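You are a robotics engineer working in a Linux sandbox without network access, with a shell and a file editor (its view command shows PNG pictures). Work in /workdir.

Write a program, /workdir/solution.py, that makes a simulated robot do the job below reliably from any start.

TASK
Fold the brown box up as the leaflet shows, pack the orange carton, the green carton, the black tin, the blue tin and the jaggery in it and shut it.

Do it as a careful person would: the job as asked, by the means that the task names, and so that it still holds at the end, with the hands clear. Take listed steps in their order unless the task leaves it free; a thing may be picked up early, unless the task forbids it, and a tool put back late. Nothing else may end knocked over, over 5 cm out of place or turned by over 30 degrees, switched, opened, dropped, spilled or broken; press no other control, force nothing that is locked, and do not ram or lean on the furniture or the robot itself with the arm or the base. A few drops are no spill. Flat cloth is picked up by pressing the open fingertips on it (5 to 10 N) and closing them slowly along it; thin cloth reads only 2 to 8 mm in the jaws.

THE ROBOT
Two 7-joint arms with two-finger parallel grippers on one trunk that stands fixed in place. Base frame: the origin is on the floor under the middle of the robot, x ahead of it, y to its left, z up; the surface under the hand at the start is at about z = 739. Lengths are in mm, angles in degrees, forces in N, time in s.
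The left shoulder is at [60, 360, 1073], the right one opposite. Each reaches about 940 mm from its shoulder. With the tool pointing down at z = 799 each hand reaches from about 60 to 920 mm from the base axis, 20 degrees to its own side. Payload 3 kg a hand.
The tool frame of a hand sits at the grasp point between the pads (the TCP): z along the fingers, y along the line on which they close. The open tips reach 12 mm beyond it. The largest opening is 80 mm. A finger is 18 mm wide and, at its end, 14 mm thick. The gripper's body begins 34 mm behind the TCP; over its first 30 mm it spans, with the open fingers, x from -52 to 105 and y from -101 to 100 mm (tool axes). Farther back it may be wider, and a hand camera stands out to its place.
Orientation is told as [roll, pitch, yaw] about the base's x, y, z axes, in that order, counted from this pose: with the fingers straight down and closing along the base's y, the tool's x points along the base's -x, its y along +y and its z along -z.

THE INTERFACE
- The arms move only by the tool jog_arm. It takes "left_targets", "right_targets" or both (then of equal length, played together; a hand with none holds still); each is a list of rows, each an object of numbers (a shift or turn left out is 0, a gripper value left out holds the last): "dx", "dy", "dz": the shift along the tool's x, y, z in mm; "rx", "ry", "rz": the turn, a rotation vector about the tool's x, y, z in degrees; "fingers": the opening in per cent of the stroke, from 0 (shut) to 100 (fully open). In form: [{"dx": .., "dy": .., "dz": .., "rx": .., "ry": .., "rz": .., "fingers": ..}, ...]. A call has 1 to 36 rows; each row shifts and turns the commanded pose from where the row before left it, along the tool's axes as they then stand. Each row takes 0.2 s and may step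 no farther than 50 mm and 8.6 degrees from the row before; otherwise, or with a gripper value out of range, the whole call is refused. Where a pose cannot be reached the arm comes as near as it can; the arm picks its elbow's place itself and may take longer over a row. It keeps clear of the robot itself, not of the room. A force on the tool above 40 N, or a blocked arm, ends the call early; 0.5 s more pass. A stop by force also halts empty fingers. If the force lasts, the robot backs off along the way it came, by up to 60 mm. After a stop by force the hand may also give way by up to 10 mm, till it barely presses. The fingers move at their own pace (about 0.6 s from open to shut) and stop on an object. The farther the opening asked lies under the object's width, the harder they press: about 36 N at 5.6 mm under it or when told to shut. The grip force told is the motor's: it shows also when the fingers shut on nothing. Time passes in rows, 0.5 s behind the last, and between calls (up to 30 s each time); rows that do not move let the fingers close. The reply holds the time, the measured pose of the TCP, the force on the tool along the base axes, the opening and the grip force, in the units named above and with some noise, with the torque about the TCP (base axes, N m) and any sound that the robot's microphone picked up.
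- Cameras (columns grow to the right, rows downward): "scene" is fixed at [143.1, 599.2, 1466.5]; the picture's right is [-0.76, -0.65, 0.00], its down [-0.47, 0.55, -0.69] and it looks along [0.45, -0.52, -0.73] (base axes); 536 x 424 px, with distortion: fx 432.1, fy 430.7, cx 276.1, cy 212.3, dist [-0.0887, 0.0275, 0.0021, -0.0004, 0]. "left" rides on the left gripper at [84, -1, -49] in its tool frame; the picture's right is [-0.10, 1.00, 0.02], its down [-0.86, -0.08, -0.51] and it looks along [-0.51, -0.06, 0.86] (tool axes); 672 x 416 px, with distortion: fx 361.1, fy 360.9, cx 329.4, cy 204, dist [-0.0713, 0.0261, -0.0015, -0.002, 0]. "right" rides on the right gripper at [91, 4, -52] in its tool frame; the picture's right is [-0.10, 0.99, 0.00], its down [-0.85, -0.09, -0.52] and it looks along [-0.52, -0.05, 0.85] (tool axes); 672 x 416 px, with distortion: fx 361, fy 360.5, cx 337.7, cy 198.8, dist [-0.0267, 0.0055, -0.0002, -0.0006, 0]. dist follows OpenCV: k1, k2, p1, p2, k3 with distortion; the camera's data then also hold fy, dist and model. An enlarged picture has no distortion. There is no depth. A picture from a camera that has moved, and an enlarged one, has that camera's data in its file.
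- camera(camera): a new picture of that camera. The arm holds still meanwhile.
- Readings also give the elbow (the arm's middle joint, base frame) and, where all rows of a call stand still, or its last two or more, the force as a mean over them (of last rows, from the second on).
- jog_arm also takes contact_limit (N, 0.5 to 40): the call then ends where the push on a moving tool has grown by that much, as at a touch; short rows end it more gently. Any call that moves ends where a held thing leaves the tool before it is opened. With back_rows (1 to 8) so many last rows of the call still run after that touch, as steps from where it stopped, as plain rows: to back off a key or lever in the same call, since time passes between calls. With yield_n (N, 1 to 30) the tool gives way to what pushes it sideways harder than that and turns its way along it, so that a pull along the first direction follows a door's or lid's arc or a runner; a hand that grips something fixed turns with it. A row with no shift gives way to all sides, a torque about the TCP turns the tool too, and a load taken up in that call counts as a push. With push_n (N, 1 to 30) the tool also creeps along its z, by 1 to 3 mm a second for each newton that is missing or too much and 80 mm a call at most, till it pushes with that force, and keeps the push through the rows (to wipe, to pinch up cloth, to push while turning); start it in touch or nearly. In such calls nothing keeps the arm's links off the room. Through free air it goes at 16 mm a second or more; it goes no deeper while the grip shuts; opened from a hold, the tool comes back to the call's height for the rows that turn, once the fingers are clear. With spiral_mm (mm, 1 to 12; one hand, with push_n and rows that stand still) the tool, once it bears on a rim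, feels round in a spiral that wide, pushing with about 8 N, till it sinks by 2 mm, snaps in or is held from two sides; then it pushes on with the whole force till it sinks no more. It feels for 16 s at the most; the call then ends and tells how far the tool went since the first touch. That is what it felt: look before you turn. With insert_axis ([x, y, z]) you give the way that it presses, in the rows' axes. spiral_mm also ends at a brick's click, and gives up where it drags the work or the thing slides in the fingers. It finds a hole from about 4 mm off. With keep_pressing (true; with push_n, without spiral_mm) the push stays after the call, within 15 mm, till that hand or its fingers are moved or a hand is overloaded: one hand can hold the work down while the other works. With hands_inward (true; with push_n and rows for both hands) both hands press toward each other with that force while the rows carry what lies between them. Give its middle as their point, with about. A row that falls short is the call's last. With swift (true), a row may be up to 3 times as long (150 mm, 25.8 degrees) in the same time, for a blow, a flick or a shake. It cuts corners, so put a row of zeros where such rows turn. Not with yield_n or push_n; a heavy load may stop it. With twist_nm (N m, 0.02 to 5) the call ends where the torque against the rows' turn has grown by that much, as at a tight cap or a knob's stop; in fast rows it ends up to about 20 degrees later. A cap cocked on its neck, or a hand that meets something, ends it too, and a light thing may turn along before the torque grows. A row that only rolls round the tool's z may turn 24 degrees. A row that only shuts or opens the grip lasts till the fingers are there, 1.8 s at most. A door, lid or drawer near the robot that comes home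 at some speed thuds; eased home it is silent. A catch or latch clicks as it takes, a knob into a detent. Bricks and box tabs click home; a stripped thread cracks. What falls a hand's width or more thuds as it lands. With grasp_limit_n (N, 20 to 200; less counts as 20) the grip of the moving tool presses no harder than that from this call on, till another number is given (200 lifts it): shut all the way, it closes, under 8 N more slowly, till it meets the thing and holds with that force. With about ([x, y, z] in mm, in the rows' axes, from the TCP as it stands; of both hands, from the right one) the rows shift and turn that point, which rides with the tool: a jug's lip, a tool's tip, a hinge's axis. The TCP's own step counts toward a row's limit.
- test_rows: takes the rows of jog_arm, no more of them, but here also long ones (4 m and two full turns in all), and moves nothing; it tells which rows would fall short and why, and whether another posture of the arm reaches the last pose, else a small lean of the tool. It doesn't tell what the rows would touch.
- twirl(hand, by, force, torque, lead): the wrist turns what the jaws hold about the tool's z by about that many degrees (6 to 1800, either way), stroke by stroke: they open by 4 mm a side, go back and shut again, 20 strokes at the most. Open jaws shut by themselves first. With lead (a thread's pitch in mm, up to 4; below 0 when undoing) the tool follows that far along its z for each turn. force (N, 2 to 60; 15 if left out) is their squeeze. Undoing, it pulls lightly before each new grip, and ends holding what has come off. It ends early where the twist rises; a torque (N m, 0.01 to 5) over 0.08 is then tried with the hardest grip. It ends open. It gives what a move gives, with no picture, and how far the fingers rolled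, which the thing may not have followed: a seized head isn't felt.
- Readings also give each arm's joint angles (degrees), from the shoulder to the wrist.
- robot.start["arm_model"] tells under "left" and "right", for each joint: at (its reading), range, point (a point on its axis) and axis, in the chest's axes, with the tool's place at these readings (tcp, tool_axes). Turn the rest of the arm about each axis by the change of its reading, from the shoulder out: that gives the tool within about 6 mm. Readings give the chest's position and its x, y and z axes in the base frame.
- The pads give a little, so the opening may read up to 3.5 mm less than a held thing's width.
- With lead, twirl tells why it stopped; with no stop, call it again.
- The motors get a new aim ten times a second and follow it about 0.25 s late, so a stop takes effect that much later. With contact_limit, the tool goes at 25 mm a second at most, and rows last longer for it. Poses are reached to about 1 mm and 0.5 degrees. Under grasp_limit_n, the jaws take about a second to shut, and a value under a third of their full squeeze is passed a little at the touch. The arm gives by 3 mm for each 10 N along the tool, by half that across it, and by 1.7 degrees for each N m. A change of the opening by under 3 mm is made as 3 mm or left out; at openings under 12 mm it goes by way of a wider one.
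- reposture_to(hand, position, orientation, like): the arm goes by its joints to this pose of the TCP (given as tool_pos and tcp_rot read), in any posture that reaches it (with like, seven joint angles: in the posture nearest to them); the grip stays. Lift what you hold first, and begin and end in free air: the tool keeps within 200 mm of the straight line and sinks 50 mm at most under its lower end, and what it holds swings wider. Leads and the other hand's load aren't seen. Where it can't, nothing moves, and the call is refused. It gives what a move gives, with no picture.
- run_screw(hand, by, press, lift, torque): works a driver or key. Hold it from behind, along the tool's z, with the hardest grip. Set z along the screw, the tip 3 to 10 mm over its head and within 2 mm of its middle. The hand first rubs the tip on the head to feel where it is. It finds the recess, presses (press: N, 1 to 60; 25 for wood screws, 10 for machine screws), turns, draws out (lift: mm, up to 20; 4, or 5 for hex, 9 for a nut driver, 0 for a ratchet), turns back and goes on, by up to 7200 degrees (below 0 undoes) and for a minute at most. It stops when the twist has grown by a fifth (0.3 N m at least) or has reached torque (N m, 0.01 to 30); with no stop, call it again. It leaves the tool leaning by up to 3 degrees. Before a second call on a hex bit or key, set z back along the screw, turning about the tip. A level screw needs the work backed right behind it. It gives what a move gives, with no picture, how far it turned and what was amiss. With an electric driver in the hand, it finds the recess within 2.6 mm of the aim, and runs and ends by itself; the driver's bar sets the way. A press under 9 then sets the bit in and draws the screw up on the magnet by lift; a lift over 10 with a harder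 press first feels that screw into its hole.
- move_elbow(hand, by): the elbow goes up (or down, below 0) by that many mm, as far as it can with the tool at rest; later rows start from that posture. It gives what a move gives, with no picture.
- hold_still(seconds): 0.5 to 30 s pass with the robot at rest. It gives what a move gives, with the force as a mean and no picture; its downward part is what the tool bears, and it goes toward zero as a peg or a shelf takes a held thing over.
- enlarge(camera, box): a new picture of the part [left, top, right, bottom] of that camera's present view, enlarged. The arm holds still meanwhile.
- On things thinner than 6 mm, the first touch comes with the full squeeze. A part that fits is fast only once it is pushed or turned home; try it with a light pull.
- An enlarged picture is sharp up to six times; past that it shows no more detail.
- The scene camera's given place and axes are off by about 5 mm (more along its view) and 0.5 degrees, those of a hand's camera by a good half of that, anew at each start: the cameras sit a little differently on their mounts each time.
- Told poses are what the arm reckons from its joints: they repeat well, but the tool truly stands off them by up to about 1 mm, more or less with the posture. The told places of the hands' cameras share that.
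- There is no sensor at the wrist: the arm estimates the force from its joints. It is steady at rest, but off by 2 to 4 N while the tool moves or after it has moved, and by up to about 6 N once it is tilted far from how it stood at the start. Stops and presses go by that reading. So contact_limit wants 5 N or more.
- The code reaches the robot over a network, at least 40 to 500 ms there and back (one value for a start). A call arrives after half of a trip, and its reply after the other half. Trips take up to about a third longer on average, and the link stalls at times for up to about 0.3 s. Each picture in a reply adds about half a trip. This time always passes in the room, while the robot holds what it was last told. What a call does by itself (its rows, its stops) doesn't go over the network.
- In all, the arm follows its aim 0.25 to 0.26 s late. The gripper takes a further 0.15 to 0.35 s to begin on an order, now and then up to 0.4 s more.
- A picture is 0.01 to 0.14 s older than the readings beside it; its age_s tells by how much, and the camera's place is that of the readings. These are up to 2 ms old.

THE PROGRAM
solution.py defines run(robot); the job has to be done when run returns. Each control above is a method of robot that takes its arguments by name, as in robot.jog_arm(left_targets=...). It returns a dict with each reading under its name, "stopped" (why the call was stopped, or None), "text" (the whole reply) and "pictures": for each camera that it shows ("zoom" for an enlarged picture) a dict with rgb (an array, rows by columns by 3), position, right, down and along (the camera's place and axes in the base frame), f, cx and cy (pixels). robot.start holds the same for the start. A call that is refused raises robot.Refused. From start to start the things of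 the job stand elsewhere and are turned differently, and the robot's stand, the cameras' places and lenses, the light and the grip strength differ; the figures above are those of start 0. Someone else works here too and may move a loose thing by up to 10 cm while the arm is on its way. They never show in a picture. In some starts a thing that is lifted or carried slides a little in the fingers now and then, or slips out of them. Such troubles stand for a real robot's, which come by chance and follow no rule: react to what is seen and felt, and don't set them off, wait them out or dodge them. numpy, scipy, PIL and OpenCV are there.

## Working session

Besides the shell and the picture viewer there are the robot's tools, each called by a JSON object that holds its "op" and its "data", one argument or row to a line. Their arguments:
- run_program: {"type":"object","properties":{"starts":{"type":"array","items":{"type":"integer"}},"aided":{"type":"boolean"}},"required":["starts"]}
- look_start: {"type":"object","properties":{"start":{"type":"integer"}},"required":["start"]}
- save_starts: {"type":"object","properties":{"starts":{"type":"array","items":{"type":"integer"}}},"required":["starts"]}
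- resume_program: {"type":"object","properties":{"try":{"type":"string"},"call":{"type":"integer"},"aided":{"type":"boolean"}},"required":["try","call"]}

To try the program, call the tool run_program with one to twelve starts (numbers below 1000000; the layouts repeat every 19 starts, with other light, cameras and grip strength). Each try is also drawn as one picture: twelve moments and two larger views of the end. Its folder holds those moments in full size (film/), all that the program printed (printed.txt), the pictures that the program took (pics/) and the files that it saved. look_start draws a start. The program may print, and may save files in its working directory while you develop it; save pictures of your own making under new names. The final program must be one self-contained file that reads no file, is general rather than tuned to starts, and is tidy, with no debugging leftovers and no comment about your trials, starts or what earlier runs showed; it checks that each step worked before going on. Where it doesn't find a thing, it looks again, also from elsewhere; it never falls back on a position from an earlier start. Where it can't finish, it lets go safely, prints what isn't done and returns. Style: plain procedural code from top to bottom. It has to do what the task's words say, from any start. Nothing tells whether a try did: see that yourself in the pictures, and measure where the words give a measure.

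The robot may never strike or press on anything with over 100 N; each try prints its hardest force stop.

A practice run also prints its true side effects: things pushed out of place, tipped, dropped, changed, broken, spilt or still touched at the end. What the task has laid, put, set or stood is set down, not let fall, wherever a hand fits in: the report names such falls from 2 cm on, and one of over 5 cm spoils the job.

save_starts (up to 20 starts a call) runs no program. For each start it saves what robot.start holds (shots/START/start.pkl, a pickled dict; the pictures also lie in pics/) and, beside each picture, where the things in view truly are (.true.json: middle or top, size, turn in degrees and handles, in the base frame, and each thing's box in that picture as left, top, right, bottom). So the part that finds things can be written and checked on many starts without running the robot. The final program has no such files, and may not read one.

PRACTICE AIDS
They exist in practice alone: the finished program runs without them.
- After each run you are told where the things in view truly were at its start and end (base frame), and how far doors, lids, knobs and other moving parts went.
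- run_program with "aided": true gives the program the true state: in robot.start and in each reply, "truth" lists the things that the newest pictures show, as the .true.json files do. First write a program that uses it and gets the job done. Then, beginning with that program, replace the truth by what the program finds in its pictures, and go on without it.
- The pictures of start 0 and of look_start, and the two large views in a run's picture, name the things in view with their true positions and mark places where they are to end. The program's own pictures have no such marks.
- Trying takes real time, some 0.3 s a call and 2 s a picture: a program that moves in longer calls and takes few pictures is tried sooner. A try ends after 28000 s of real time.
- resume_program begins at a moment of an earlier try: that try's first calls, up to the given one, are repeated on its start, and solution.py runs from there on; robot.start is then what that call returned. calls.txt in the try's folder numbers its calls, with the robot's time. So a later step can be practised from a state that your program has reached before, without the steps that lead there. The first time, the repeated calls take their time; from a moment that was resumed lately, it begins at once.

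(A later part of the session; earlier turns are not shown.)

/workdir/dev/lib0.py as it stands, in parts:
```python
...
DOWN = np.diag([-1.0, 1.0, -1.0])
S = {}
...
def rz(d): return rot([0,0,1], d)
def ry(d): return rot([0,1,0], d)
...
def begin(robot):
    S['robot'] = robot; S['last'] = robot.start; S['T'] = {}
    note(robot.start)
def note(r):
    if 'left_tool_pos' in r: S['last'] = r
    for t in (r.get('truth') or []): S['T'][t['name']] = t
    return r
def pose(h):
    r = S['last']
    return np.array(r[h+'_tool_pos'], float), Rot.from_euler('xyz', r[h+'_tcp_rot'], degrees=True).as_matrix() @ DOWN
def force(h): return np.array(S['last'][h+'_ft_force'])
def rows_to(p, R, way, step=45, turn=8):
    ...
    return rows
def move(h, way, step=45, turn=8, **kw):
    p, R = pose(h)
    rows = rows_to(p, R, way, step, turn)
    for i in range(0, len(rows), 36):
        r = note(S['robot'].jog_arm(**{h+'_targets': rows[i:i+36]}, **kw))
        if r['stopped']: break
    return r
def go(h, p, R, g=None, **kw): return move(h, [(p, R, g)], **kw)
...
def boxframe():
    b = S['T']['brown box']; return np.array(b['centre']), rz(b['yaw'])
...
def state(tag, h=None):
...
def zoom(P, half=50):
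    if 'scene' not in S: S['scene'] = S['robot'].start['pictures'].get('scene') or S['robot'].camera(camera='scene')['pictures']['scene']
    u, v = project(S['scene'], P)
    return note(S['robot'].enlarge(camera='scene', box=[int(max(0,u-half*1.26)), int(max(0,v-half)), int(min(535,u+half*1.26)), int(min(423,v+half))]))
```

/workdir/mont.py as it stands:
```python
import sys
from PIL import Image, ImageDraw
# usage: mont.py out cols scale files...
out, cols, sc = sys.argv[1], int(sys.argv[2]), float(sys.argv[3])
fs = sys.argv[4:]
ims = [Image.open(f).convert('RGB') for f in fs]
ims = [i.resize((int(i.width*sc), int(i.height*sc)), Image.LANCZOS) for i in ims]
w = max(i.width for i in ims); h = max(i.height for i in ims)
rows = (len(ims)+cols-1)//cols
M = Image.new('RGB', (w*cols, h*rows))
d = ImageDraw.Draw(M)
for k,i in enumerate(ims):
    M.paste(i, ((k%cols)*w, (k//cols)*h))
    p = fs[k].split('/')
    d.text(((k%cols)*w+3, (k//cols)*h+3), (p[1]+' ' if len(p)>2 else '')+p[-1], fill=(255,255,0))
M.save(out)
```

View /tmp/m.png

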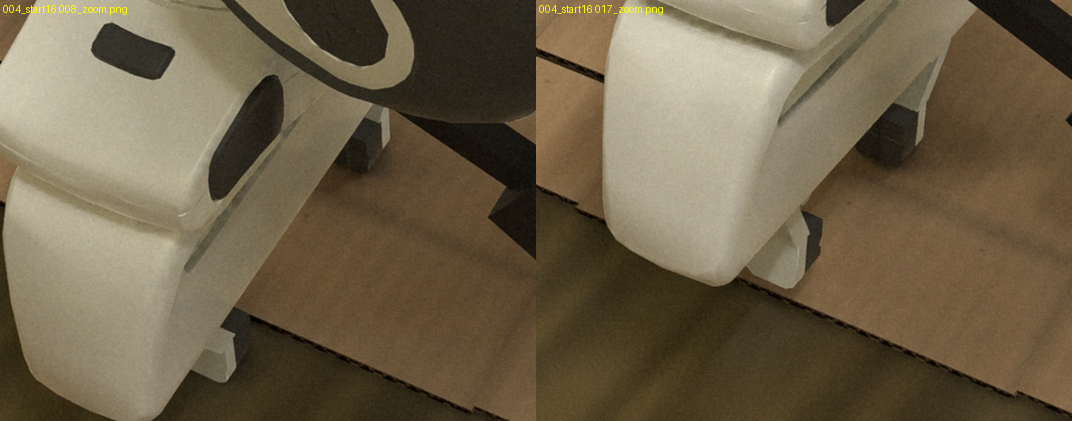

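{"op": "run_program", "data": {
  "starts": [16],
  "aided": true
}}

```text
start 16: the program ran to its end; ended at 26 s after 28 calls; force stops 0; side effects: none; picture: runs/005_start16/film.png
truly, at the start (base frame, mm): brown box middle [518.0, 111.0, 740.0], turned -86.0 degrees; orange carton middle [744.0, -231.0, 756.0], turned 180.0 degrees; brown box inside top [520.0, 111.0, 742.0], turned -86.0 degrees; green carton middle [721.0, -153.0, 756.0], turned 133.0 degrees; black tin middle [598.0, -153.0, 756.0], turned 74.0 degrees; blue tin middle [646.0, -273.0, 756.0], turned 70.0 degrees; jaggery middle [525.0, -240.0, 757.0], turned -138.0 degrees; yellow towel middle [407.0, -579.0, 759.0], its own corners [[430.0, -688.0, 739.0], [479.0, -633.0, 753.0], [352.0, -453.0, 739.0], [437.0, -653.0, 782.0]], 18% lying open; remedy board middle [633.0, -220.0, 742.0], turned -79.0 degrees; brown box front wall middle [414.0, 103.0, 740.0], turned to -0.0 degrees (shut 90.0, open 0.0); brown box back wall middle [622.0, 118.0, 740.0], turned to -0.0 degrees (shut 90.0, open 0.0); brown box right side middle [527.0, -5.0, 740.0], turned to 0.0 degrees (shut 90.0, open 0.0); brown box left side middle [510.0, 227.0, 740.0], turned to 0.0 degrees (shut 90.0, open 0.0); brown box wall top middle [386.0, 101.0, 740.0], turned to -0.0 degrees (shut 90.0, open 0.0); brown box right front ear middle [422.0, -13.0, 740.0], turned to -0.0 degrees (shut 90.0, open 0.0); brown box left front ear middle [405.0, 220.0, 740.0], turned to -0.0 degrees (shut 90.0, open 0.0)
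truly, at the end (base frame, mm): brown box middle [518.0, 124.0, 740.0], turned -86.0 degrees; orange carton middle [744.0, -231.0, 756.0], turned 180.0 degrees; brown box inside top [519.0, 124.0, 742.0], turned -86.0 degrees; green carton middle [721.0, -153.0, 756.0], turned 133.0 degrees; black tin middle [598.0, -153.0, 756.0], turned 74.0 degrees; blue tin middle [646.0, -273.0, 756.0], turned 70.0 degrees; jaggery middle [525.0, -240.0, 757.0], turned -138.0 degrees; brown box left side middle [510.0, 240.0, 740.0], turned to 0.0 degrees (shut 90.0, open 0.0); brown box left front ear middle [406.0, 234.0, 740.0], turned to 0.0 degrees (shut 90.0, open 0.0); brown box left back ear middle [614.0, 247.0, 740.0], turned to 0.0 degrees (shut 90.0, open 0.0); brown box front wall middle [414.0, 117.0, 740.0], turned to 0.0 degrees (shut 90.0, open 0.0); brown box back wall middle [622.0, 131.0, 740.0], turned to -0.0 degrees (shut 90.0, open 0.0); brown box left lid wing middle [717.0, 243.0, 740.0], turned to 0.0 degrees (shut 90.0, open 0.0); brown box wall top middle [385.0, 116.0, 740.0], turned to -0.0 degrees (shut 90.0, open 0.0); brown box inner wall middle [358.0, 114.0, 740.0], turned to -0.0 degrees (shut 90.0, open 0.0); brown box lid middle [721.0, 137.0, 740.0], turned to 0.0 degrees (shut 90.0, open 0.0)
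truly, parts that move: brown box front wall turns from 90 (shut) to 0 (open) degrees: -0 at the start, -0 to -0 on the way, 0 at the end; brown box back wall turns from 90 (shut) to 0 (open) degrees: -0 at the start, -0 to -0 on the way, -0 at the end; brown box right side turns from 90 (shut) to 0 (open) degrees: 0 at the start, 0 to 0 on the way, 0 at the end; brown box left side turns from 90 (shut) to 0 (open) degrees: 0 at the start, 0 to 0 on the way, 0 at the end; brown box wall top turns from 90 (shut) to 0 (open) degrees: -0 at the start, -0 to -0 on the way, -0 at the end; brown box right front ear turns from 90 (shut) to 0 (open) degrees: -0 at the start, -0 to -0 on the way, 0 at the end; brown box left front ear turns from 90 (shut) to 0 (open) degrees: -0 at the start, -0 to -0 on the way, 0 at the end; brown box left back ear turns from 90 (shut) to 0 (open) degrees: 0 at the start, 0 to 0 on the way, 0 at the end
dn [-0.  -0.3 17.9] [0.3 0.2 1.5] [ 0.1 -0.2 -0.2] [518.0, 111.0] 
dn [ 0.2 -0.3 16.6] [-0.6  0.2  0.7] [ 0.1 -0.2 -0.2] [518.0, 111.0] 
dn [ 0.1 -0.1 15.7] [0.2 1.1 2.3] [ 0.1 -0.2 -0.2] [518.0, 111.0] 
dn [ 0.1 -0.  15.4] [0.1 1.4 4.7] [ 0.1 -0.2 -0.2] [518.0, 111.0] 
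dn [ 0.1 -0.  15.3] [-0.7  0.1  8. ] [ 0.1 -0.2 -0.2] [518.0, 111.0] 
dn [ 0.1 -0.  15.3] [-1.  -0.5 10.2] [ 0.1 -0.2 -0.2] [518.0, 111.0] 
dn [ 0.1 -0.  15.3] [-1.7 -1.3 12.7] [ 0.1 -0.2 -0.2] [518.0, 111.0] 
dn [ 0.2 -0.  15.2] [-2.4 -2.1 15.1] [ 0.1 -0.2 -0.2] [518.0, 111.0] 
x [ 0.1 -0.  15.2] [-0.1 -1.  14.5] [ 0.1 -0.2 -0.2] [518.0, 111.0] 
x [ 0.1 -0.  15.2] [ 2.8 -1.4 14. ] [ 0.2 -0.2 -0.1] [518.0, 111.0] 
x [-0.5 -0.1 15.2] [ 3.1 -1.1 12.2] [ 0.3 -0.2 -0.1] [518.0, 111.0] 
x [-1.2 -0.  15. ] [ 4.6 -0.4 12.9] [ 0.3 -0.3 -0.1] [518.0, 112.0] 
x [-2.5 -0.1 15.2] [ 3.3 -3.2 18.4] [ 0.3 -0.3 -0.1] [518.0, 113.0] 
x10 [-12.4   0.2  15. ] [ 4.4 -0.9 13. ] [ 0.3 -0.2 -0.1] [518.0, 122.0] 
up [-13.1   0.   15. ] [ 2.9 -0.1  9.9] [ 0.2 -0.2 -0.1] [518.0, 123.0] 
up [-13.7  -0.   15.2] [ 1.5 -1.1  9.4] [ 0.1 -0.2 -0.1] [518.0, 123.0] 
up [-13.7  -0.   15.2] [0.7 0.9 7.1] [ 0.1 -0.2 -0.2] [518.0, 123.0] 
up [-15.   -0.3  15.3] [-0.3 -0.1  3.8] [ 0.1 -0.1 -0.1] [518.0, 124.0] 
up [-15.3  -0.3  15.3] [-2.   0.9  1.9] [-0.  -0.1 -0.2] [518.0, 124.0] 
up [-15.   -0.6  16.2] [-0.5  0.4 -0.3] [ 0.1 -0.2 -0.2] [518.0, 124.0] 
dn5 [-200.7    0.3   12.2] [-1.7 -2.9  8.5] [-0.   0.1  0.3] [518.0, 124.0] 
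x [-200.7    0.3   12.2] [-0.4 -4.9  8.5] [-0.   0.1  0.3] [518.0, 124.0] 
x [-200.7    0.3   12.2] [ 2.  -3.6  8. ] [0.1 0.1 0.4] [518.0, 124.0] 
x [-200.8    0.4   12.2] [ 4.9 -4.2  7.1] [0.1 0.1 0.5] [518.0, 124.0] 
x10 [-210.3    1.2   12.4] [ 8.  -2.6  6.3] [0.1 0.  0.5] [518.0, 124.0] 
up [-213.7    1.1   39.1] [ 0.2  0.3 -1.9] [-0.   0.2  0.3] [518.0, 124.0]
```

```bash
cd /workdir; python3 - <<'EOF'
s=open('dev/lib0.py').read()
a=s.index('def move('); b=s.index('def go(')
s=s[:a]+'''def aim(h):
    if h not in S: S[h] = pose(h)
    return S[h]
def move(h, way, step=45, turn=8, **kw):
    p, R = aim(h)
    rows = rows_to(p, R, way, step, turn)
    S[h] = (np.array(way[-1][0], float), way[-1][1])
    for i in range(0, len(rows), 36):
        r = note(S['robot'].jog_arm(**{h+'_targets': rows[i:i+36]}, **kw))
        if r['stopped']:
            S[h] = pose(h)
            break
    return r
'''+s[b:]
open('dev/lib0.py','w').write(s)
EOF
cat > dev/e2.py <<'EOF'
def run(robot):
    begin(robot)
    c, B = boxframe(); c[2] -= 1.5; S['c'], S['B'] = c, B
    W = lambda x, y, z: c + B @ [x, y, z]
    h = 'left'
    R0 = B @ rz(90) @ DOWN     # jaws close along box X
    def at(x, z, g, tilt, y=0):
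        Q = B @ ry(tilt) @ B.T
        z += max(0,14*np.sin(np.radians(tilt)))
        return (W(x, y, z) + Q @ B @ [-g/2, 0, 12.2], Q @ R0, g)
    move(h, [at(-84, 40, 66, -2.2), at(-84, 8, 66, -2.2)]); state('near', h)
    zoom(W(-120, 0, 20), 35)
    move(h, [at(-84, 0, 66, -2.2)], step=2); state('touch', h)
    for x, g, t in ((-84, 60, -2.2), (-85, 55, -2.2), (-85, 55, -1), (-85, 55, 1), (-85, 55, 3), (-85, 55, 6), (-86, 52, 6), (-86, 52, 10), (-86, 52, 15), (-86, 48, 15), (-86, 44, 20)):
        move(h, [at(x, 0, g, t)], turn=1); state('g%d t%d' % (g, t), h)
    zoom(W(-120, 0, 20), 35)
EOF
cat dev/lib0.py dev/e2.py > solution.py
```

```text
(no output)
```

{"op": "run_program", "data": {
  "starts": [16],
  "aided": true
}}

```text
start 16: the program ran to its end; ended at 18 s after 15 calls; force stops 0; side effects: remedy box is still touched; picture: runs/006_start16/film.png
truly, at the start (base frame, mm): brown box middle [518.0, 111.0, 740.0], turned -86.0 degrees; orange carton middle [744.0, -231.0, 756.0], turned 180.0 degrees; brown box inside top [520.0, 111.0, 742.0], turned -86.0 degrees; green carton middle [721.0, -153.0, 756.0], turned 133.0 degrees; black tin middle [598.0, -153.0, 756.0], turned 74.0 degrees; blue tin middle [646.0, -273.0, 756.0], turned 70.0 degrees; jaggery middle [525.0, -240.0, 757.0], turned -138.0 degrees; yellow towel middle [407.0, -579.0, 759.0], its own corners [[430.0, -688.0, 739.0], [479.0, -633.0, 753.0], [352.0, -453.0, 739.0], [437.0, -653.0, 782.0]], 18% lying open; remedy board middle [633.0, -220.0, 742.0], turned -79.0 degrees; brown box front wall middle [414.0, 103.0, 740.0], turned to -0.0 degrees (shut 90.0, open 0.0); brown box back wall middle [622.0, 118.0, 740.0], turned to -0.0 degrees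 (shut 90.0, open 0.0); brown box right side middle [527.0, -5.0, 740.0], turned to 0.0 degrees (shut 90.0, open 0.0); brown box left side middle [510.0, 227.0, 740.0], turned to 0.0 degrees (shut 90.0, open 0.0); brown box wall top middle [386.0, 101.0, 740.0], turned to -0.0 degrees (shut 90.0, open 0.0); brown box right front ear middle [422.0, -13.0, 740.0], turned to -0.0 degrees (shut 90.0, open 0.0); brown box left front ear middle [405.0, 220.0, 740.0], turned to -0.0 degrees (shut 90.0, open 0.0)
truly, at the end (base frame, mm): brown box middle [519.0, 112.0, 740.0], turned -86.0 degrees; orange carton middle [744.0, -231.0, 756.0], turned 180.0 degrees; brown box inside top [521.0, 112.0, 742.0], turned -86.0 degrees; green carton middle [721.0, -153.0, 756.0], turned 133.0 degrees; black tin middle [598.0, -153.0, 756.0], turned 74.0 degrees; blue tin middle [646.0, -273.0, 756.0], turned 70.0 degrees; jaggery middle [525.0, -240.0, 757.0], turned -138.0 degrees; brown box left side middle [511.0, 228.0, 741.0], turned to 1.1 degrees (shut 90.0, open 0.0); brown box left front ear middle [406.0, 221.0, 741.0], turned to 0.0 degrees (shut 90.0, open 0.0); brown box left back ear middle [615.0, 235.0, 741.0], turned to 0.0 degrees (shut 90.0, open 0.0); brown box front wall middle [415.0, 105.0, 740.0], turned to 0.0 degrees (shut 90.0, open 0.0); brown box back wall middle [623.0, 119.0, 740.0], turned to 0.0 degrees (shut 90.0, open 0.0); brown box wall top middle [387.0, 103.0, 740.0], turned to 0.0 degrees (shut 90.0, open 0.0); brown box inner wall middle [359.0, 101.0, 740.0], turned to 0.0 degrees (shut 90.0, open 0.0); brown box left lid wing middle [718.0, 232.0, 740.0], turned to 0.0 degrees (shut 90.0, open 0.0); brown box right side middle [527.0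, -4.0, 740.0], turned to 0.0 degrees (shut 90.0, open 0.0)
truly, parts that move: brown box front wall turns from 90 (shut) to 0 (open) degrees: -0 at the start, -0 to -0 on the way, 0 at the end; brown box back wall turns from 90 (shut) to 0 (open) degrees: -0 at the start, -0 to -0 on the way, 0 at the end; brown box right side turns from 90 (shut) to 0 (open) degrees: 0 at the start, 0 to 0 on the way, 0 at the end; brown box left side turns from 90 (shut) to 0 (open) degrees: 0 at the start, 0 to 1.1 on the way, 1.1 at the end; brown box wall top turns from 90 (shut) to 0 (open) degrees: -0 at the start, -0 to -0 on the way, 0 at the end; brown box right front ear turns from 90 (shut) to 0 (open) degrees: -0 at the start, -0 to -0 on the way, -0 at the end; brown box left front ear turns from 90 (shut) to 0 (open) degrees: -0 at the start, -0 to -0 on the way, 0 at the end; brown box left back ear turns from 90 (shut) to 0 (open) degrees: 0 at the start, 0 to 0 on the way, 0 at the end
near         t=2 l p=[-117.7   -0.2   19.3] F=[-0.1 -0.2  0.8] g=66.1/0 box[518, 111, 740] y-86 t0
touch        t=4 l p=[-117.9   -0.4   13.8] F=[-1.9 -2.2  8.2] g=66.1/0 box[518, 111, 740] y-86 t0
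g60 t-2      t=5 l p=[-115.4   -0.2   13.9] F=[-3.1 -2.2 10.2] g=59.7/0 box[519, 111, 740] y-86 t0
g55 t-2      t=6 l p=[-114.1    0.1   13.8] F=[-3.9 -0.7 10. ] g=55.1/1 box[519, 111, 740] y-86 t0
g55 t-1      t=7 l p=[-113.2   -0.2   14.3] F=[-2.7 -2.5  8.6] g=55.1/1 box[519, 110, 740] y-86 t0 LS=1
g55 t1       t=8 l p=[-112.7    0.1   15.4] F=[-3.  -1.8  6.4] g=55.1/1 box[519, 110, 740] y-86 t0 LS=1
g55 t3       t=9 l p=[-111.9    0.1   16.2] F=[-1.7 -0.5  4.1] g=54.7/0 box[519, 110, 740] y-86 t0 LS=1
g55 t6       t=11 l p=[-111.3    0.3   18.4] F=[ 0.2 -1.6  3.8] g=54.7/0 box[519, 110, 740] y-86 t0 LS=1
g52 t6       t=12 l p=[-110.4    0.7   18.2] F=[ 1.3 -1.7  4.5] g=51.7/0 box[519, 111, 740] y-86 t0 LS=1
g52 t10      t=13 l p=[-109.4    0.2   21.1] F=[ 0.3 -0.5  5.4] g=51.7/0 box[519, 111, 740] y-86 t0 LS=1
g52 t15      t=15 l p=[-107.7    0.2   24.2] F=[1.8 0.3 4.4] g=52.1/0 box[519, 111, 740] y-86 t0 LS=1
g48 t15      t=16 l p=[-106.7    0.4   23.4] F=[-2.1 -0.1  6.9] g=47.1/0 box[519, 112, 740] y-86 t0 LS=1
g44 t20      t=18 l p=[-103.     0.1   25.9] F=[-1.1 -0.6  5.4] g=43.7/0 box[519, 112, 740] y-86 t0 LS=1
```

```bash
cd /workdir; cat > dev/e4.py <<'EOF'
def run(robot):
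    begin(robot)
    c, B = boxframe(); c[2] -= 1.5; S['c'], S['B'] = c, B
    W = lambda x, y, z: c + B @ [x, y, z]
    h = 'left'
    P = W(-220, 0, 0)
    for ax, name in ((rx, 'x'), (ry, 'y')):
        for t in (0, 8, 20, 35, 50, -8, -20):
            R = ax(t) @ DOWN
            low = min((R @ [a, b, 12.2])[2] for a in (-9, 9) for b in (-14, 14))
            move(h, [(P + [0, 0, 40], R, 0), (P + [0, 0, -low + 2], R, 0)])
            for d in (3, 5, 7, 9):
                move(h, [(P + [0, 0, -low - d], R, 0)], step=2)
                if pose(h)[0][2] - aim(h)[0][2] > 1.5: break
            print(name, t, 'box-model %.1f measured %.1f' % (-low, pose(h)[0][2] - P[2]), force(h))
            move(h, [(P + [0, 0, 40], R, 0)])
    # show the left hand to the right camera
    move('left', [(np.array([500, 100, 900.]), DOWN, 30)])
    for pos, R, L in (([500, -100, 900], rz(90) @ ry(-59) @ DOWN, DOWN), ([500, -100, 900], rz(90) @ ry(-59) @ DOWN, rz(-90) @ DOWN)):
        move('left', [(np.array([500, 130, 930.]), L, 30)])
        move('right', [(np.array([500, -170, 930.]) - R @ [91, 4, -52], R, 80)])
        robot.camera(camera='right')
        robot.enlarge(camera='right', box=[337-64, 199-55, 337+64, 199+25])
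EOF
cat dev/lib0.py dev/e4.py > solution.py
```

```text
(no output)
```

{"op": "run_program", "data": {
  "starts": [16],
  "aided": true
}}

```text
start 16: the program ran to its end; ended at 66 s after 54 calls; force stops 6, the hardest at 91 N; side effects: none; picture: runs/007_start16/film.png
truly, at the start (base frame, mm): brown box middle [518.0, 111.0, 740.0], turned -86.0 degrees; orange carton middle [744.0, -231.0, 756.0], turned 180.0 degrees; brown box inside top [520.0, 111.0, 742.0], turned -86.0 degrees; green carton middle [721.0, -153.0, 756.0], turned 133.0 degrees; black tin middle [598.0, -153.0, 756.0], turned 74.0 degrees; blue tin middle [646.0, -273.0, 756.0], turned 70.0 degrees; jaggery middle [525.0, -240.0, 757.0], turned -138.0 degrees; yellow towel middle [407.0, -579.0, 759.0], its own corners [[430.0, -688.0, 739.0], [479.0, -633.0, 753.0], [352.0, -453.0, 739.0], [437.0, -653.0, 782.0]], 18% lying open; remedy board middle [633.0, -220.0, 742.0], turned -79.0 degrees; brown box front wall middle [414.0, 103.0, 740.0], turned to -0.0 degrees (shut 90.0, open 0.0); brown box back wall middle [622.0, 118.0, 740.0], turned to -0.0 degrees (shut 90.0, open 0.0); brown box right side middle [527.0, -5.0, 740.0], turned to 0.0 degrees (shut 90.0, open 0.0); brown box left side middle [510.0, 227.0, 740.0], turned to 0.0 degrees (shut 90.0, open 0.0); brown box wall top middle [386.0, 101.0, 740.0], turned to -0.0 degrees (shut 90.0, open 0.0); brown box right front ear middle [422.0, -13.0, 740.0], turned to -0.0 degrees (shut 90.0, open 0.0); brown box left front ear middle [405.0, 220.0, 740.0], turned to -0.0 degrees (shut 90.0, open 0.0)
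truly, at the end (base frame, mm): brown box middle [517.0, 109.0, 740.0], turned -86.0 degrees; orange carton middle [744.0, -231.0, 756.0], turned 180.0 degrees; brown box inside top [519.0, 110.0, 742.0], turned -86.0 degrees; green carton middle [721.0, -153.0, 756.0], turned 133.0 degrees; black tin middle [598.0, -153.0, 756.0], turned 74.0 degrees; jaggery middle [525.0, -240.0, 757.0], turned -138.0 degrees; brown box front wall middle [413.0, 102.0, 740.0], turned to 0.0 degrees (shut 90.0, open 0.0); brown box left side middle [508.0, 226.0, 740.0], turned to -0.0 degrees (shut 90.0, open 0.0); brown box wall top middle [385.0, 100.0, 740.0], turned to -0.0 degrees (shut 90.0, open 0.0); brown box back wall middle [621.0, 117.0, 740.0], turned to -0.0 degrees (shut 90.0, open 0.0); brown box left front ear middle [404.0, 218.0, 740.0], turned to 0.7 degrees (shut 90.0, open 0.0); brown box right side middle [526.0, -7.0, 740.0], turned to 0.0 degrees (shut 90.0, open 0.0); brown box inner wall middle [357.0, 97.0, 740.0], turned to -0.0 degrees (shut 90.0, open 0.0); brown box left back ear middle [612.0, 233.0, 740.0], turned to 0.8 degrees (shut 90.0, open 0.0); brown box right front ear middle [421.0, -15.0, 740.0], turned to 0.0 degrees (shut 90.0, open 0.0); brown box right back ear middle [629.0, 1.0, 740.0], turned to 0.0 degrees (shut 90.0, open 0.0)
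truly, parts that move: brown box front wall turns from 90 (shut) to 0 (open) degrees: -0 at the start, -0 to -0 on the way, 0 at the end; brown box back wall turns from 90 (shut) to 0 (open) degrees: -0 at the start, -0 to -0 on the way, -0 at the end; brown box right side turns from 90 (shut) to 0 (open) degrees: 0 at the start, 0 to 0 on the way, 0 at the end; brown box left side turns from 90 (shut) to 0 (open) degrees: 0 at the start, 0 to 0 on the way, -0 at the end; brown box wall top turns from 90 (shut) to 0 (open) degrees: -0 at the start, -0 to -0 on the way, -0 at the end; brown box right front ear turns from 90 (shut) to 0 (open) degrees: -0 at the start, -0 to -0 on the way, 0 at the end; brown box left front ear turns from 90 (shut) to 0 (open) degrees: -0 at the start, -0 to 0.7 on the way, 0.7 at the end; brown box left back ear turns from 90 (shut) to 0 (open) degrees: 0 at the start, 0 to 0.8 on the way, 0.8 at the end
x 0 box-model 12.2 measured 12.2 [-4.3  1.4  7.8]
x 8 box-model 14.0 measured 13.8 [-3.1  2.4  9.6]
x 20 box-model 16.3 measured 15.9 [-2.2  0.   8.4]
x 35 box-model 18.0 measured 22.3 [-4.2  7.2 26.5]
x 50 box-model 18.6 measured 34.6 [ 0.4 -2.3  0.3]
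x -8 box-model 14.0 measured 13.6 [-2.2  1.2  5.9]
x -20 box-model 16.3 measured 16.2 [-1.2  0.1  6. ]
y 0 box-model 12.2 measured 12.4 [-1.9  1.7  6.2]
y 8 box-model 13.3 measured 13.4 [-4.4  0.4  8.7]
y 20 box-model 14.5 measured 14.7 [-3.1  1.1  9.7]
y 35 box-model 15.2 measured 15.2 [-2.4  1.3  8. ]
y 50 box-model 14.7 measured 14.8 [-3.7  1.8 10.5]
y -8 box-model 13.3 measured 13.6 [-1.8  2.1  7.4]
y -20 box-model 14.5 measured 14.7 [-2.5  1.4  8. ]
```

```bash
cd /workdir; python3 mont.py /tmp/m.png 2 1.1 $(ls runs/007_start16/pics/*.png | grep -v 000_)
```

```text
(no output)
```

View /tmp/m.png

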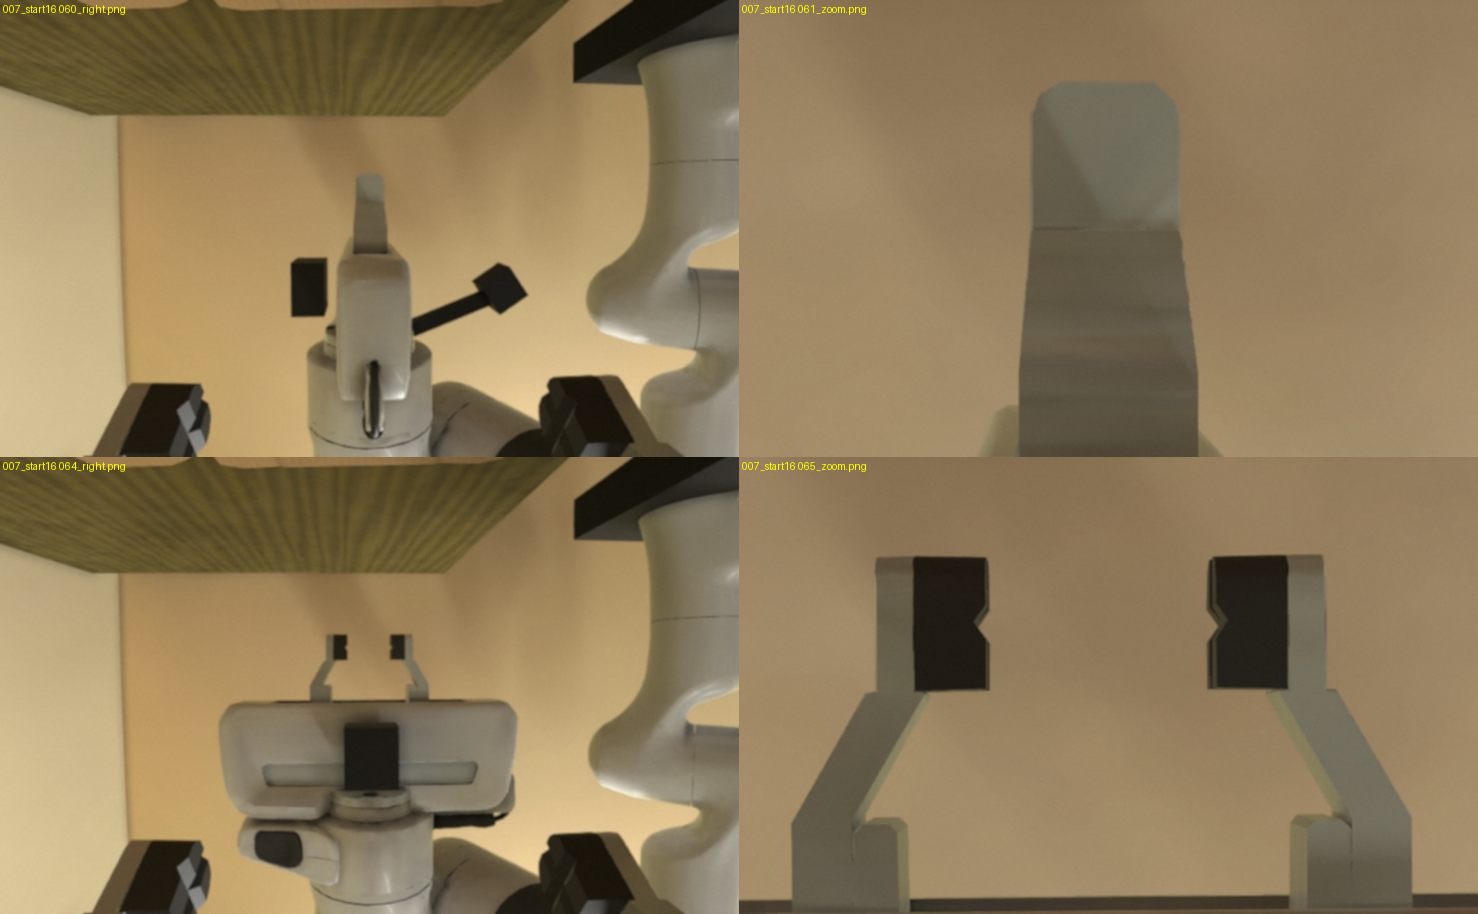

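```bash
cd /workdir; cat > dev/e2.py <<'EOF'
def run(robot):
    begin(robot)
    c, B = boxframe(); c[2] -= 1.5; S['c'], S['B'] = c, B
    W = lambda x, y, z: c + B @ [x, y, z]
    h = 'left'
    R0 = B @ rz(90) @ DOWN     # jaws close along box X
    def at(x, z, g, tilt, y=0, gc=None):
        Q = B @ ry(tilt) @ B.T
        z += max(0,14*np.sin(np.radians(tilt)))
        return (W(x, y, z) + Q @ B @ [-g/2, 0, 12.2], Q @ R0, g if gc is None else gc)
    move(h, [at(-80, 40, 66, -1.2), at(-80, 8, 66, -1.2)]); state('near', h)
    zoom(W(-120, 0, 20), 35)
    move(h, [at(-80, -2, 66, -1.2)], step=2); state('touch', h)
    for x, g, t in ((-83, 58, -1.2), (-86, 52, -1.2), (-86, 52, 1), (-86, 52, 3), (-86, 52, 6), (-86, 52, 10), (-86, 49, 10), (-86, 49, 15), (-86, 45, 15), (-86, 42, 20)):
        move(h, [at(x, -2, g, t)], turn=1); state('g%d t%d' % (g, t), h)
    zoom(W(-120, 0, 20), 35)
EOF
cat dev/lib0.py dev/e2.py > solution.py
```

```text
(no output)
```

{"op": "run_program", "data": {
  "starts": [16],
  "aided": true
}}

```text
start 16: the program ran to its end; ended at 17 s after 14 calls; force stops 0; side effects: remedy box is still touched; picture: runs/008_start16/film.png
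truly, at the start (base frame, mm): brown box middle [518.0, 111.0, 740.0], turned -86.0 degrees; orange carton middle [744.0, -231.0, 756.0], turned 180.0 degrees; brown box inside top [520.0, 111.0, 742.0], turned -86.0 degrees; green carton middle [721.0, -153.0, 756.0], turned 133.0 degrees; black tin middle [598.0, -153.0, 756.0], turned 74.0 degrees; blue tin middle [646.0, -273.0, 756.0], turned 70.0 degrees; jaggery middle [525.0, -240.0, 757.0], turned -138.0 degrees; yellow towel middle [407.0, -579.0, 759.0], its own corners [[430.0, -688.0, 739.0], [479.0, -633.0, 753.0], [352.0, -453.0, 739.0], [437.0, -653.0, 782.0]], 18% lying open; remedy board middle [633.0, -220.0, 742.0], turned -79.0 degrees; brown box front wall middle [414.0, 103.0, 740.0], turned to -0.0 degrees (shut 90.0, open 0.0); brown box back wall middle [622.0, 118.0, 740.0], turned to -0.0 degrees (shut 90.0, open 0.0); brown box right side middle [527.0, -5.0, 740.0], turned to 0.0 degrees (shut 90.0, open 0.0); brown box left side middle [510.0, 227.0, 740.0], turned to 0.0 degrees (shut 90.0, open 0.0); brown box wall top middle [386.0, 101.0, 740.0], turned to -0.0 degrees (shut 90.0, open 0.0); brown box right front ear middle [422.0, -13.0, 740.0], turned to -0.0 degrees (shut 90.0, open 0.0); brown box left front ear middle [405.0, 220.0, 740.0], turned to -0.0 degrees (shut 90.0, open 0.0)
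truly, at the end (base frame, mm): brown box middle [519.0, 108.0, 740.0], turned -86.0 degrees; orange carton middle [744.0, -231.0, 756.0], turned 180.0 degrees; brown box inside top [521.0, 108.0, 742.0], turned -86.0 degrees; green carton middle [721.0, -153.0, 756.0], turned 133.0 degrees; black tin middle [598.0, -153.0, 756.0], turned 74.0 degrees; blue tin middle [646.0, -273.0, 756.0], turned 70.0 degrees; jaggery middle [525.0, -240.0, 757.0], turned -138.0 degrees; brown box left side middle [511.0, 225.0, 740.0], turned to 0.6 degrees (shut 90.0, open 0.0); brown box left back ear middle [615.0, 232.0, 740.0], turned to 0.0 degrees (shut 90.0, open 0.0); brown box left front ear middle [406.0, 217.0, 740.0], turned to 0.0 degrees (shut 90.0, open 0.0); brown box front wall middle [415.0, 101.0, 740.0], turned to 0.0 degrees (shut 90.0, open 0.0); brown box back wall middle [623.0, 115.0, 740.0], turned to 0.0 degrees (shut 90.0, open 0.0); brown box wall top middle [387.0, 99.0, 740.0], turned to -0.0 degrees (shut 90.0, open 0.0); brown box inner wall middle [359.0, 97.0, 740.0], turned to -0.0 degrees (shut 90.0, open 0.0); brown box left lid wing middle [718.0, 229.0, 740.0], turned to 0.0 degrees (shut 90.0, open 0.0); brown box right side middle [528.0, -8.0, 740.0], turned to 0.0 degrees (shut 90.0, open 0.0)
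truly, parts that move: brown box front wall turns from 90 (shut) to 0 (open) degrees: -0 at the start, -0 to -0 on the way, 0 at the end; brown box back wall turns from 90 (shut) to 0 (open) degrees: -0 at the start, -0 to -0 on the way, 0 at the end; brown box right side turns from 90 (shut) to 0 (open) degrees: 0 at the start, 0 to 0 on the way, 0 at the end; brown box left side turns from 90 (shut) to 0 (open) degrees: 0 at the start, 0 to 0.6 on the way, 0.6 at the end; brown box wall top turns from 90 (shut) to 0 (open) degrees: -0 at the start, -0 to -0 on the way, -0 at the end; brown box right front ear turns from 90 (shut) to 0 (open) degrees: -0 at the start, -0 to -0 on the way, -0 at the end; brown box left front ear turns from 90 (shut) to 0 (open) degrees: -0 at the start, -0 to -0 on the way, 0 at the end; brown box left back ear turns from 90 (shut) to 0 (open) degrees: 0 at the start, 0 to 0 on the way, 0 at the end
near         t=2 l p=[-114.1    0.2   19.3] F=[-0.1  0.4  1.5] g=66.1/0 box[518, 111, 740] y-86 t0
touch        t=4 l p=[-113.3    0.    13.8] F=[-1.5 -3.5  8.9] g=65.7/0 box[518, 111, 740] y-86 t0
g58 t-1      t=5 l p=[-112.6    0.3   14. ] F=[-3.6 -1.6 10.4] g=58.1/2 box[519, 111, 740] y-86 t0
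g52 t-1      t=6 l p=[-112.6    0.6   14.2] F=[-2.9 -1.1  9.5] g=52.1/0 box[519, 107, 740] y-86 t0 LS=1
g52 t1       t=7 l p=[-111.7    0.5   15. ] F=[-4.1 -2.8 11.6] g=51.7/0 box[519, 107, 740] y-86 t0 LS=1
g52 t3       t=8 l p=[-111.4    0.6   16.4] F=[-3.5 -1.3  9.9] g=51.7/0 box[519, 107, 740] y-86 t0 LS=1
g52 t6       t=10 l p=[-110.3    0.5   17.8] F=[-2.5 -0.2  9.3] g=51.7/0 box[519, 107, 740] y-86 t0 LS=1
g52 t10      t=11 l p=[-109.1    0.5   20.6] F=[-0.  -0.4  6.2] g=52.1/0 box[519, 107, 740] y-86 t0 LS=1
g49 t10      t=12 l p=[-108.     0.7   20.4] F=[-4.1 -0.2  8.6] g=48.3/0 box[519, 107, 740] y-86 t0 LS=1
g49 t15      t=14 l p=[-106.     0.8   23.3] F=[-3.1 -1.3  9. ] g=48.3/0 box[519, 107, 740] y-86 t0 LS=1
g45 t15      t=15 l p=[-104.5    0.8   22.8] F=[-3.9 -0.   9.1] g=44.5/0 box[519, 108, 740] y-86 t0 LS=1
g42 t20      t=17 l p=[-101.6    0.8   24.7] F=[-0.6 -3.   9. ] g=40.3/0 box[519, 108, 740] y-86 t0 LS=1
```

```bash
cd /workdir; cat > dev/e5.py <<'EOF'
def run(robot):
    begin(robot)
    c, B = boxframe(); c[2] -= 1.5; S['c'], S['B'] = c, B
    W = lambda x, y, z: c + B @ [x, y, z]
    RL = B @ DOWN              # camera towards -X
    RR = B @ rz(180) @ DOWN    # camera towards +X
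    move('left', [(W(-160, 0, 100), RL, 0)])
    move('right', [(W(250, 0, 200), B @ rz(135) @ DOWN, 60), (W(75, 0, 100), RR, 60), (W(75, 0, 20), RR, 60)])
    move('right', [(W(75, 0, 11), RR, 60)], step=3); state('hold', 'right')
    h = 'left'
    move(h, [(W(-155, 0, 20), RL, 0)])
    move(h, [(W(-155, 0, 12.2), RL, 0)], step=3); state('down', h)
    zoom(W(-120, 0, 20), 35)
    move(h, [(W(-141.7-9+3, 0, 12.2), RL, 0)], step=2); state('edge', h)
    def arc(a, r=47): return (W(-91.5-9-r*np.cos(np.radians(a)), 0, 12.2+r*np.sin(np.radians(a))), RL)
    for a in (3, 6, 12, 20, 30):
        move(h, [arc(a)], step=2); state('a%d' % a, h)
    zoom(W(-120, 0, 20), 35)
    move(h, [(W(-160, 0, 30), RL)], step=10); state('off', h)
    for a in (45, 60, 75, 90):
        move(h, [(W(-91.5-9-1.5-50*np.cos(np.radians(a)), 0, 35), RL)], step=5); state('a%d' % a, h)
        move(h, [(W(-160, 0, 30), RL)], step=15); state('off', h)
    for a in (105, 120, 135):
        move(h, [(W(-102, 0, 42), RL), (W(-91.5-9-1.5-35*np.cos(np.radians(a)), 0, 12.2+2.5+35*np.sin(np.radians(a))), RL)], step=8); state('a%d' % a, h)
        move(h, [(W(-160, 0, 42), RL)], step=15); state('off', h)
    note(robot.hold_still(seconds=10)); state('wait', h)
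    zoom(W(-100, 0, 20), 55)
EOF
cat dev/lib0.py dev/e5.py > solution.py
```

```text
(no output)
```

{"op": "run_program", "data": {
  "starts": [16],
  "aided": true
}}

```text
start 16: the program ran to its end; ended at 57 s after 30 calls; force stops 0; side effects: remedy box is still touched; picture: runs/009_start16/film.png
truly, at the start (base frame, mm): brown box middle [518.0, 111.0, 740.0], turned -86.0 degrees; orange carton middle [744.0, -231.0, 756.0], turned 180.0 degrees; brown box inside top [520.0, 111.0, 742.0], turned -86.0 degrees; green carton middle [721.0, -153.0, 756.0], turned 133.0 degrees; black tin middle [598.0, -153.0, 756.0], turned 74.0 degrees; blue tin middle [646.0, -273.0, 756.0], turned 70.0 degrees; jaggery middle [525.0, -240.0, 757.0], turned -138.0 degrees; yellow towel middle [407.0, -579.0, 759.0], its own corners [[430.0, -688.0, 739.0], [479.0, -633.0, 753.0], [352.0, -453.0, 739.0], [437.0, -653.0, 782.0]], 18% lying open; remedy board middle [633.0, -220.0, 742.0], turned -79.0 degrees; brown box front wall middle [414.0, 103.0, 740.0], turned to -0.0 degrees (shut 90.0, open 0.0); brown box back wall middle [622.0, 118.0, 740.0], turned to -0.0 degrees (shut 90.0, open 0.0); brown box right side middle [527.0, -5.0, 740.0], turned to 0.0 degrees (shut 90.0, open 0.0); brown box left side middle [510.0, 227.0, 740.0], turned to 0.0 degrees (shut 90.0, open 0.0); brown box wall top middle [386.0, 101.0, 740.0], turned to -0.0 degrees (shut 90.0, open 0.0); brown box right front ear middle [422.0, -13.0, 740.0], turned to -0.0 degrees (shut 90.0, open 0.0); brown box left front ear middle [405.0, 220.0, 740.0], turned to -0.0 degrees (shut 90.0, open 0.0)
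truly, at the end (base frame, mm): brown box middle [518.0, 111.0, 740.0], turned -86.0 degrees; orange carton middle [744.0, -231.0, 756.0], turned 180.0 degrees; brown box inside top [520.0, 111.0, 742.0], turned -86.0 degrees; green carton middle [721.0, -153.0, 756.0], turned 133.0 degrees; black tin middle [598.0, -153.0, 756.0], turned 74.0 degrees; brown box right side middle [527.0, -5.0, 740.0], turned to 0.3 degrees (shut 90.0, open 0.0); brown box left side middle [510.0, 228.0, 740.0], turned to -0.0 degrees (shut 90.0, open 0.0); brown box right back ear middle [631.0, 3.0, 740.0], turned to 0.0 degrees (shut 90.0, open 0.0); brown box right front ear middle [422.0, -13.0, 740.0], turned to 0.0 degrees (shut 90.0, open 0.0); brown box left back ear middle [613.0, 235.0, 740.0], turned to 0.0 degrees (shut 90.0, open 0.0); brown box left front ear middle [405.0, 220.0, 740.0], turned to 0.0 degrees (shut 90.0, open 0.0); brown box back wall middle [622.0, 119.0, 740.0], turned to 0.0 degrees (shut 90.0, open 0.0); brown box front wall middle [414.0, 103.0, 740.0], turned to 0.0 degrees (shut 90.0, open 0.0); brown box wall top middle [386.0, 101.0, 740.0], turned to -0.0 degrees (shut 90.0, open 0.0); brown box inner wall middle [358.0, 99.0, 740.0], turned to -0.0 degrees (shut 90.0, open 0.0); brown box right lid wing middle [732.0, 21.0, 740.0], turned to 0.0 degrees (shut 90.0, open 0.0)
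truly, parts that move: brown box front wall turns from 90 (shut) to 0 (open) degrees: -0 at the start, -0 to -0 on the way, 0 at the end; brown box back wall turns from 90 (shut) to 0 (open) degrees: -0 at the start, -0 to -0 on the way, 0 at the end; brown box right side turns from 90 (shut) to 0 (open) degrees: 0 at the start, 0 to 0.3 on the way, 0.3 at the end; brown box left side turns from 90 (shut) to 0 (open) degrees: 0 at the start, 0 to 2.8 on the way, -0 at the end; brown box wall top turns from 90 (shut) to 0 (open) degrees: -0 at the start, -0 to -0 on the way, -0 at the end; brown box right front ear turns from 90 (shut) to 0 (open) degrees: -0 at the start, -0 to -0 on the way, 0 at the end; brown box left front ear turns from 90 (shut) to 0 (open) degrees: -0 at the start, -0 to -0 on the way, 0 at the end; brown box left back ear turns from 90 (shut) to 0 (open) degrees: 0 at the start, 0 to 0 on the way, 0 at the end
hold         t=8 r p=[74.9  0.1 15.3] F=[ 1.8 -1.  10.8] g=60.4/1 box[518, 111, 740] y-86 t0
down         t=10 l p=[-155.3    0.    12.3] F=[0.1 1.  0.3] g=0.0/26 box[518, 111, 740] y-86 t0
edge         t=11 l p=[-150.1   -1.    12.4] F=[-4.7  0.7 -0.7] g=0.0/25 box[518, 111, 740] y-86 t0
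a3           t=12 l p=[-150.1   -0.4   13.8] F=[-4.   0.2 -1.4] g=0.0/25 box[518, 111, 740] y-86 t0 LS=2
a6           t=13 l p=[-149.8   -0.8   15.6] F=[-5.2  1.6 -0.8] g=0.0/26 box[518, 111, 740] y-86 t0 LS=3
a12          t=14 l p=[-145.8   -0.2   21.2] F=[-0.1  0.1 -0.6] g=0.0/26 box[518, 111, 740] y-86 t0
a20          t=16 l p=[-145.    -0.3   27.7] F=[-1.1  0.2 -1.6] g=0.0/26 box[518, 111, 740] y-86 t0
a30          t=18 l p=[-141.1    0.2   35.7] F=[ 0.2  0.7 -2.1] g=0.0/26 box[518, 111, 740] y-86 t0
off          t=19 l p=[-159.8   -0.3   29.1] F=[-0.3 -1.4  0.4] g=0.0/25 box[518, 111, 740] y-86 t0
a45          t=20 l p=[-136.8   -0.2   34.7] F=[-0.4  0.6 -1.2] g=0.0/26 box[518, 111, 740] y-86 t0
off          t=21 l p=[-160.    -0.8   29.3] F=[-0.   0.8 -1.4] g=0.0/25 box[518, 111, 740] y-86 t0
a60          t=23 l p=[-127.1   -0.    34.4] F=[-0.4  0.7  0.3] g=0.0/26 box[518, 111, 740] y-86 t0
off          t=24 l p=[-160.5   -0.9   29.2] F=[ 1.4 -0.1 -0.3] g=0.0/25 box[518, 111, 740] y-86 t0
a75          t=27 l p=[-115.     0.5   34.1] F=[-1.4 -1.5  0.4] g=0.0/26 box[518, 111, 740] y-86 t0
off          t=28 l p=[-159.9   -0.5   30. ] F=[-0.6 -0.4  0.2] g=0.0/26 box[518, 111, 740] y-86 t0
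a90          t=31 l p=[-102.6   -0.2   34.1] F=[-0.1 -0.4  0.5] g=0.0/26 box[518, 111, 740] y-86 t0
off          t=33 l p=[-160.4   -0.4   29.6] F=[ 1.4  0.3 -0.8] g=0.0/26 box[518, 111, 740] y-86 t0
a105         t=35 l p=[-92.8  -0.8  48.6] F=[0.1 0.4 0.1] g=0.0/26 box[518, 111, 740] y-86 t0
off          t=37 l p=[-159.9   -0.4   42.3] F=[ 1.7 -0.  -0.2] g=0.0/26 box[518, 111, 740] y-86 t0
a120         t=40 l p=[-84.4   0.2  44.4] F=[-0.2 -1.3  0.7] g=0.0/26 box[518, 111, 740] y-86 t0
off          t=41 l p=[-160.2    0.1   41.5] F=[ 0.3 -0.4 -1. ] g=0.0/26 box[518, 111, 740] y-86 t0
a135         t=44 l p=[-76.2  -0.1  39.6] F=[-0.5  1.1 -0.4] g=0.0/26 box[518, 111, 740] y-86 t0
off          t=46 l p=[-158.9   -0.5   42. ] F=[ 1.1  0.2 -0.6] g=0.0/26 box[518, 111, 740] y-86 t0
wait         t=57 l p=[-159.6   -0.3   42.1] F=[-0.4  0.4 -0.5] g=0.0/26 box[518, 111, 740] y-86 t0
```

```bash
cd /workdir; cat > dev/e5.py <<'EOF'
def ang(n): return S['T']['brown box '+n]['now']
def run(robot):
    begin(robot)
    c, B = boxframe(); c[2] -= 1.5; S['c'], S['B'] = c, B
    W = lambda x, y, z: c + B @ [x, y, z]
    RL = B @ DOWN              # camera towards -X
    RR = B @ rz(180) @ DOWN    # camera towards +X
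    move('left', [(W(-160, 0, 100), RL, 0)])
    move('right', [(W(250, 0, 200), B @ rz(135) @ DOWN, 60), (W(75, 0, 100), RR, 60), (W(75, 0, 20), RR, 60)])
    move('right', [(W(75, 0, 7), RR, 60)], step=3); state('hold', 'right')
    h = 'left'
    zoom(W(-120, 0, 20), 35)
    RP = B @ ry(-8) @ rz(90) @ DOWN
    RT = B @ ry(20) @ DOWN
    for name, R, g, off, pre in (('side', RL, 0, np.array([-9, 0, 12.2]), 6), ('pad', RP, 50, ry(-8) @ [25, 0, 12.2] + [0, 0, 1.9], 3), ('pad', RP, 50, ry(-8) @ [25, 0, 12.2] + [0, 0, 1.9], 6)):
        def P(a, r): return (W(-91.5-r*np.cos(np.radians(a)), 0, r*np.sin(np.radians(a))) + B @ off, R, g)
        move(h, [(P(0, 55)[0] + [0, 0, 30], R, g), (P(0, 55)[0] + [0, 0, 8], R, g)])
        move(h, [P(0, 55), P(0, 50.2-pre)], step=2); state(name + str(pre), h)
        for a in (3, 6, 12, 20, 30):
            move(h, [P(a, 50.2-pre)], step=2); state('a%d' % a, h)
            if ang('left side') < a/3: break
        else:
            break
    zoom(W(-120, 0, 20), 35)
EOF
cat dev/lib0.py dev/e5.py > solution.py
```

```text
(no output)
```

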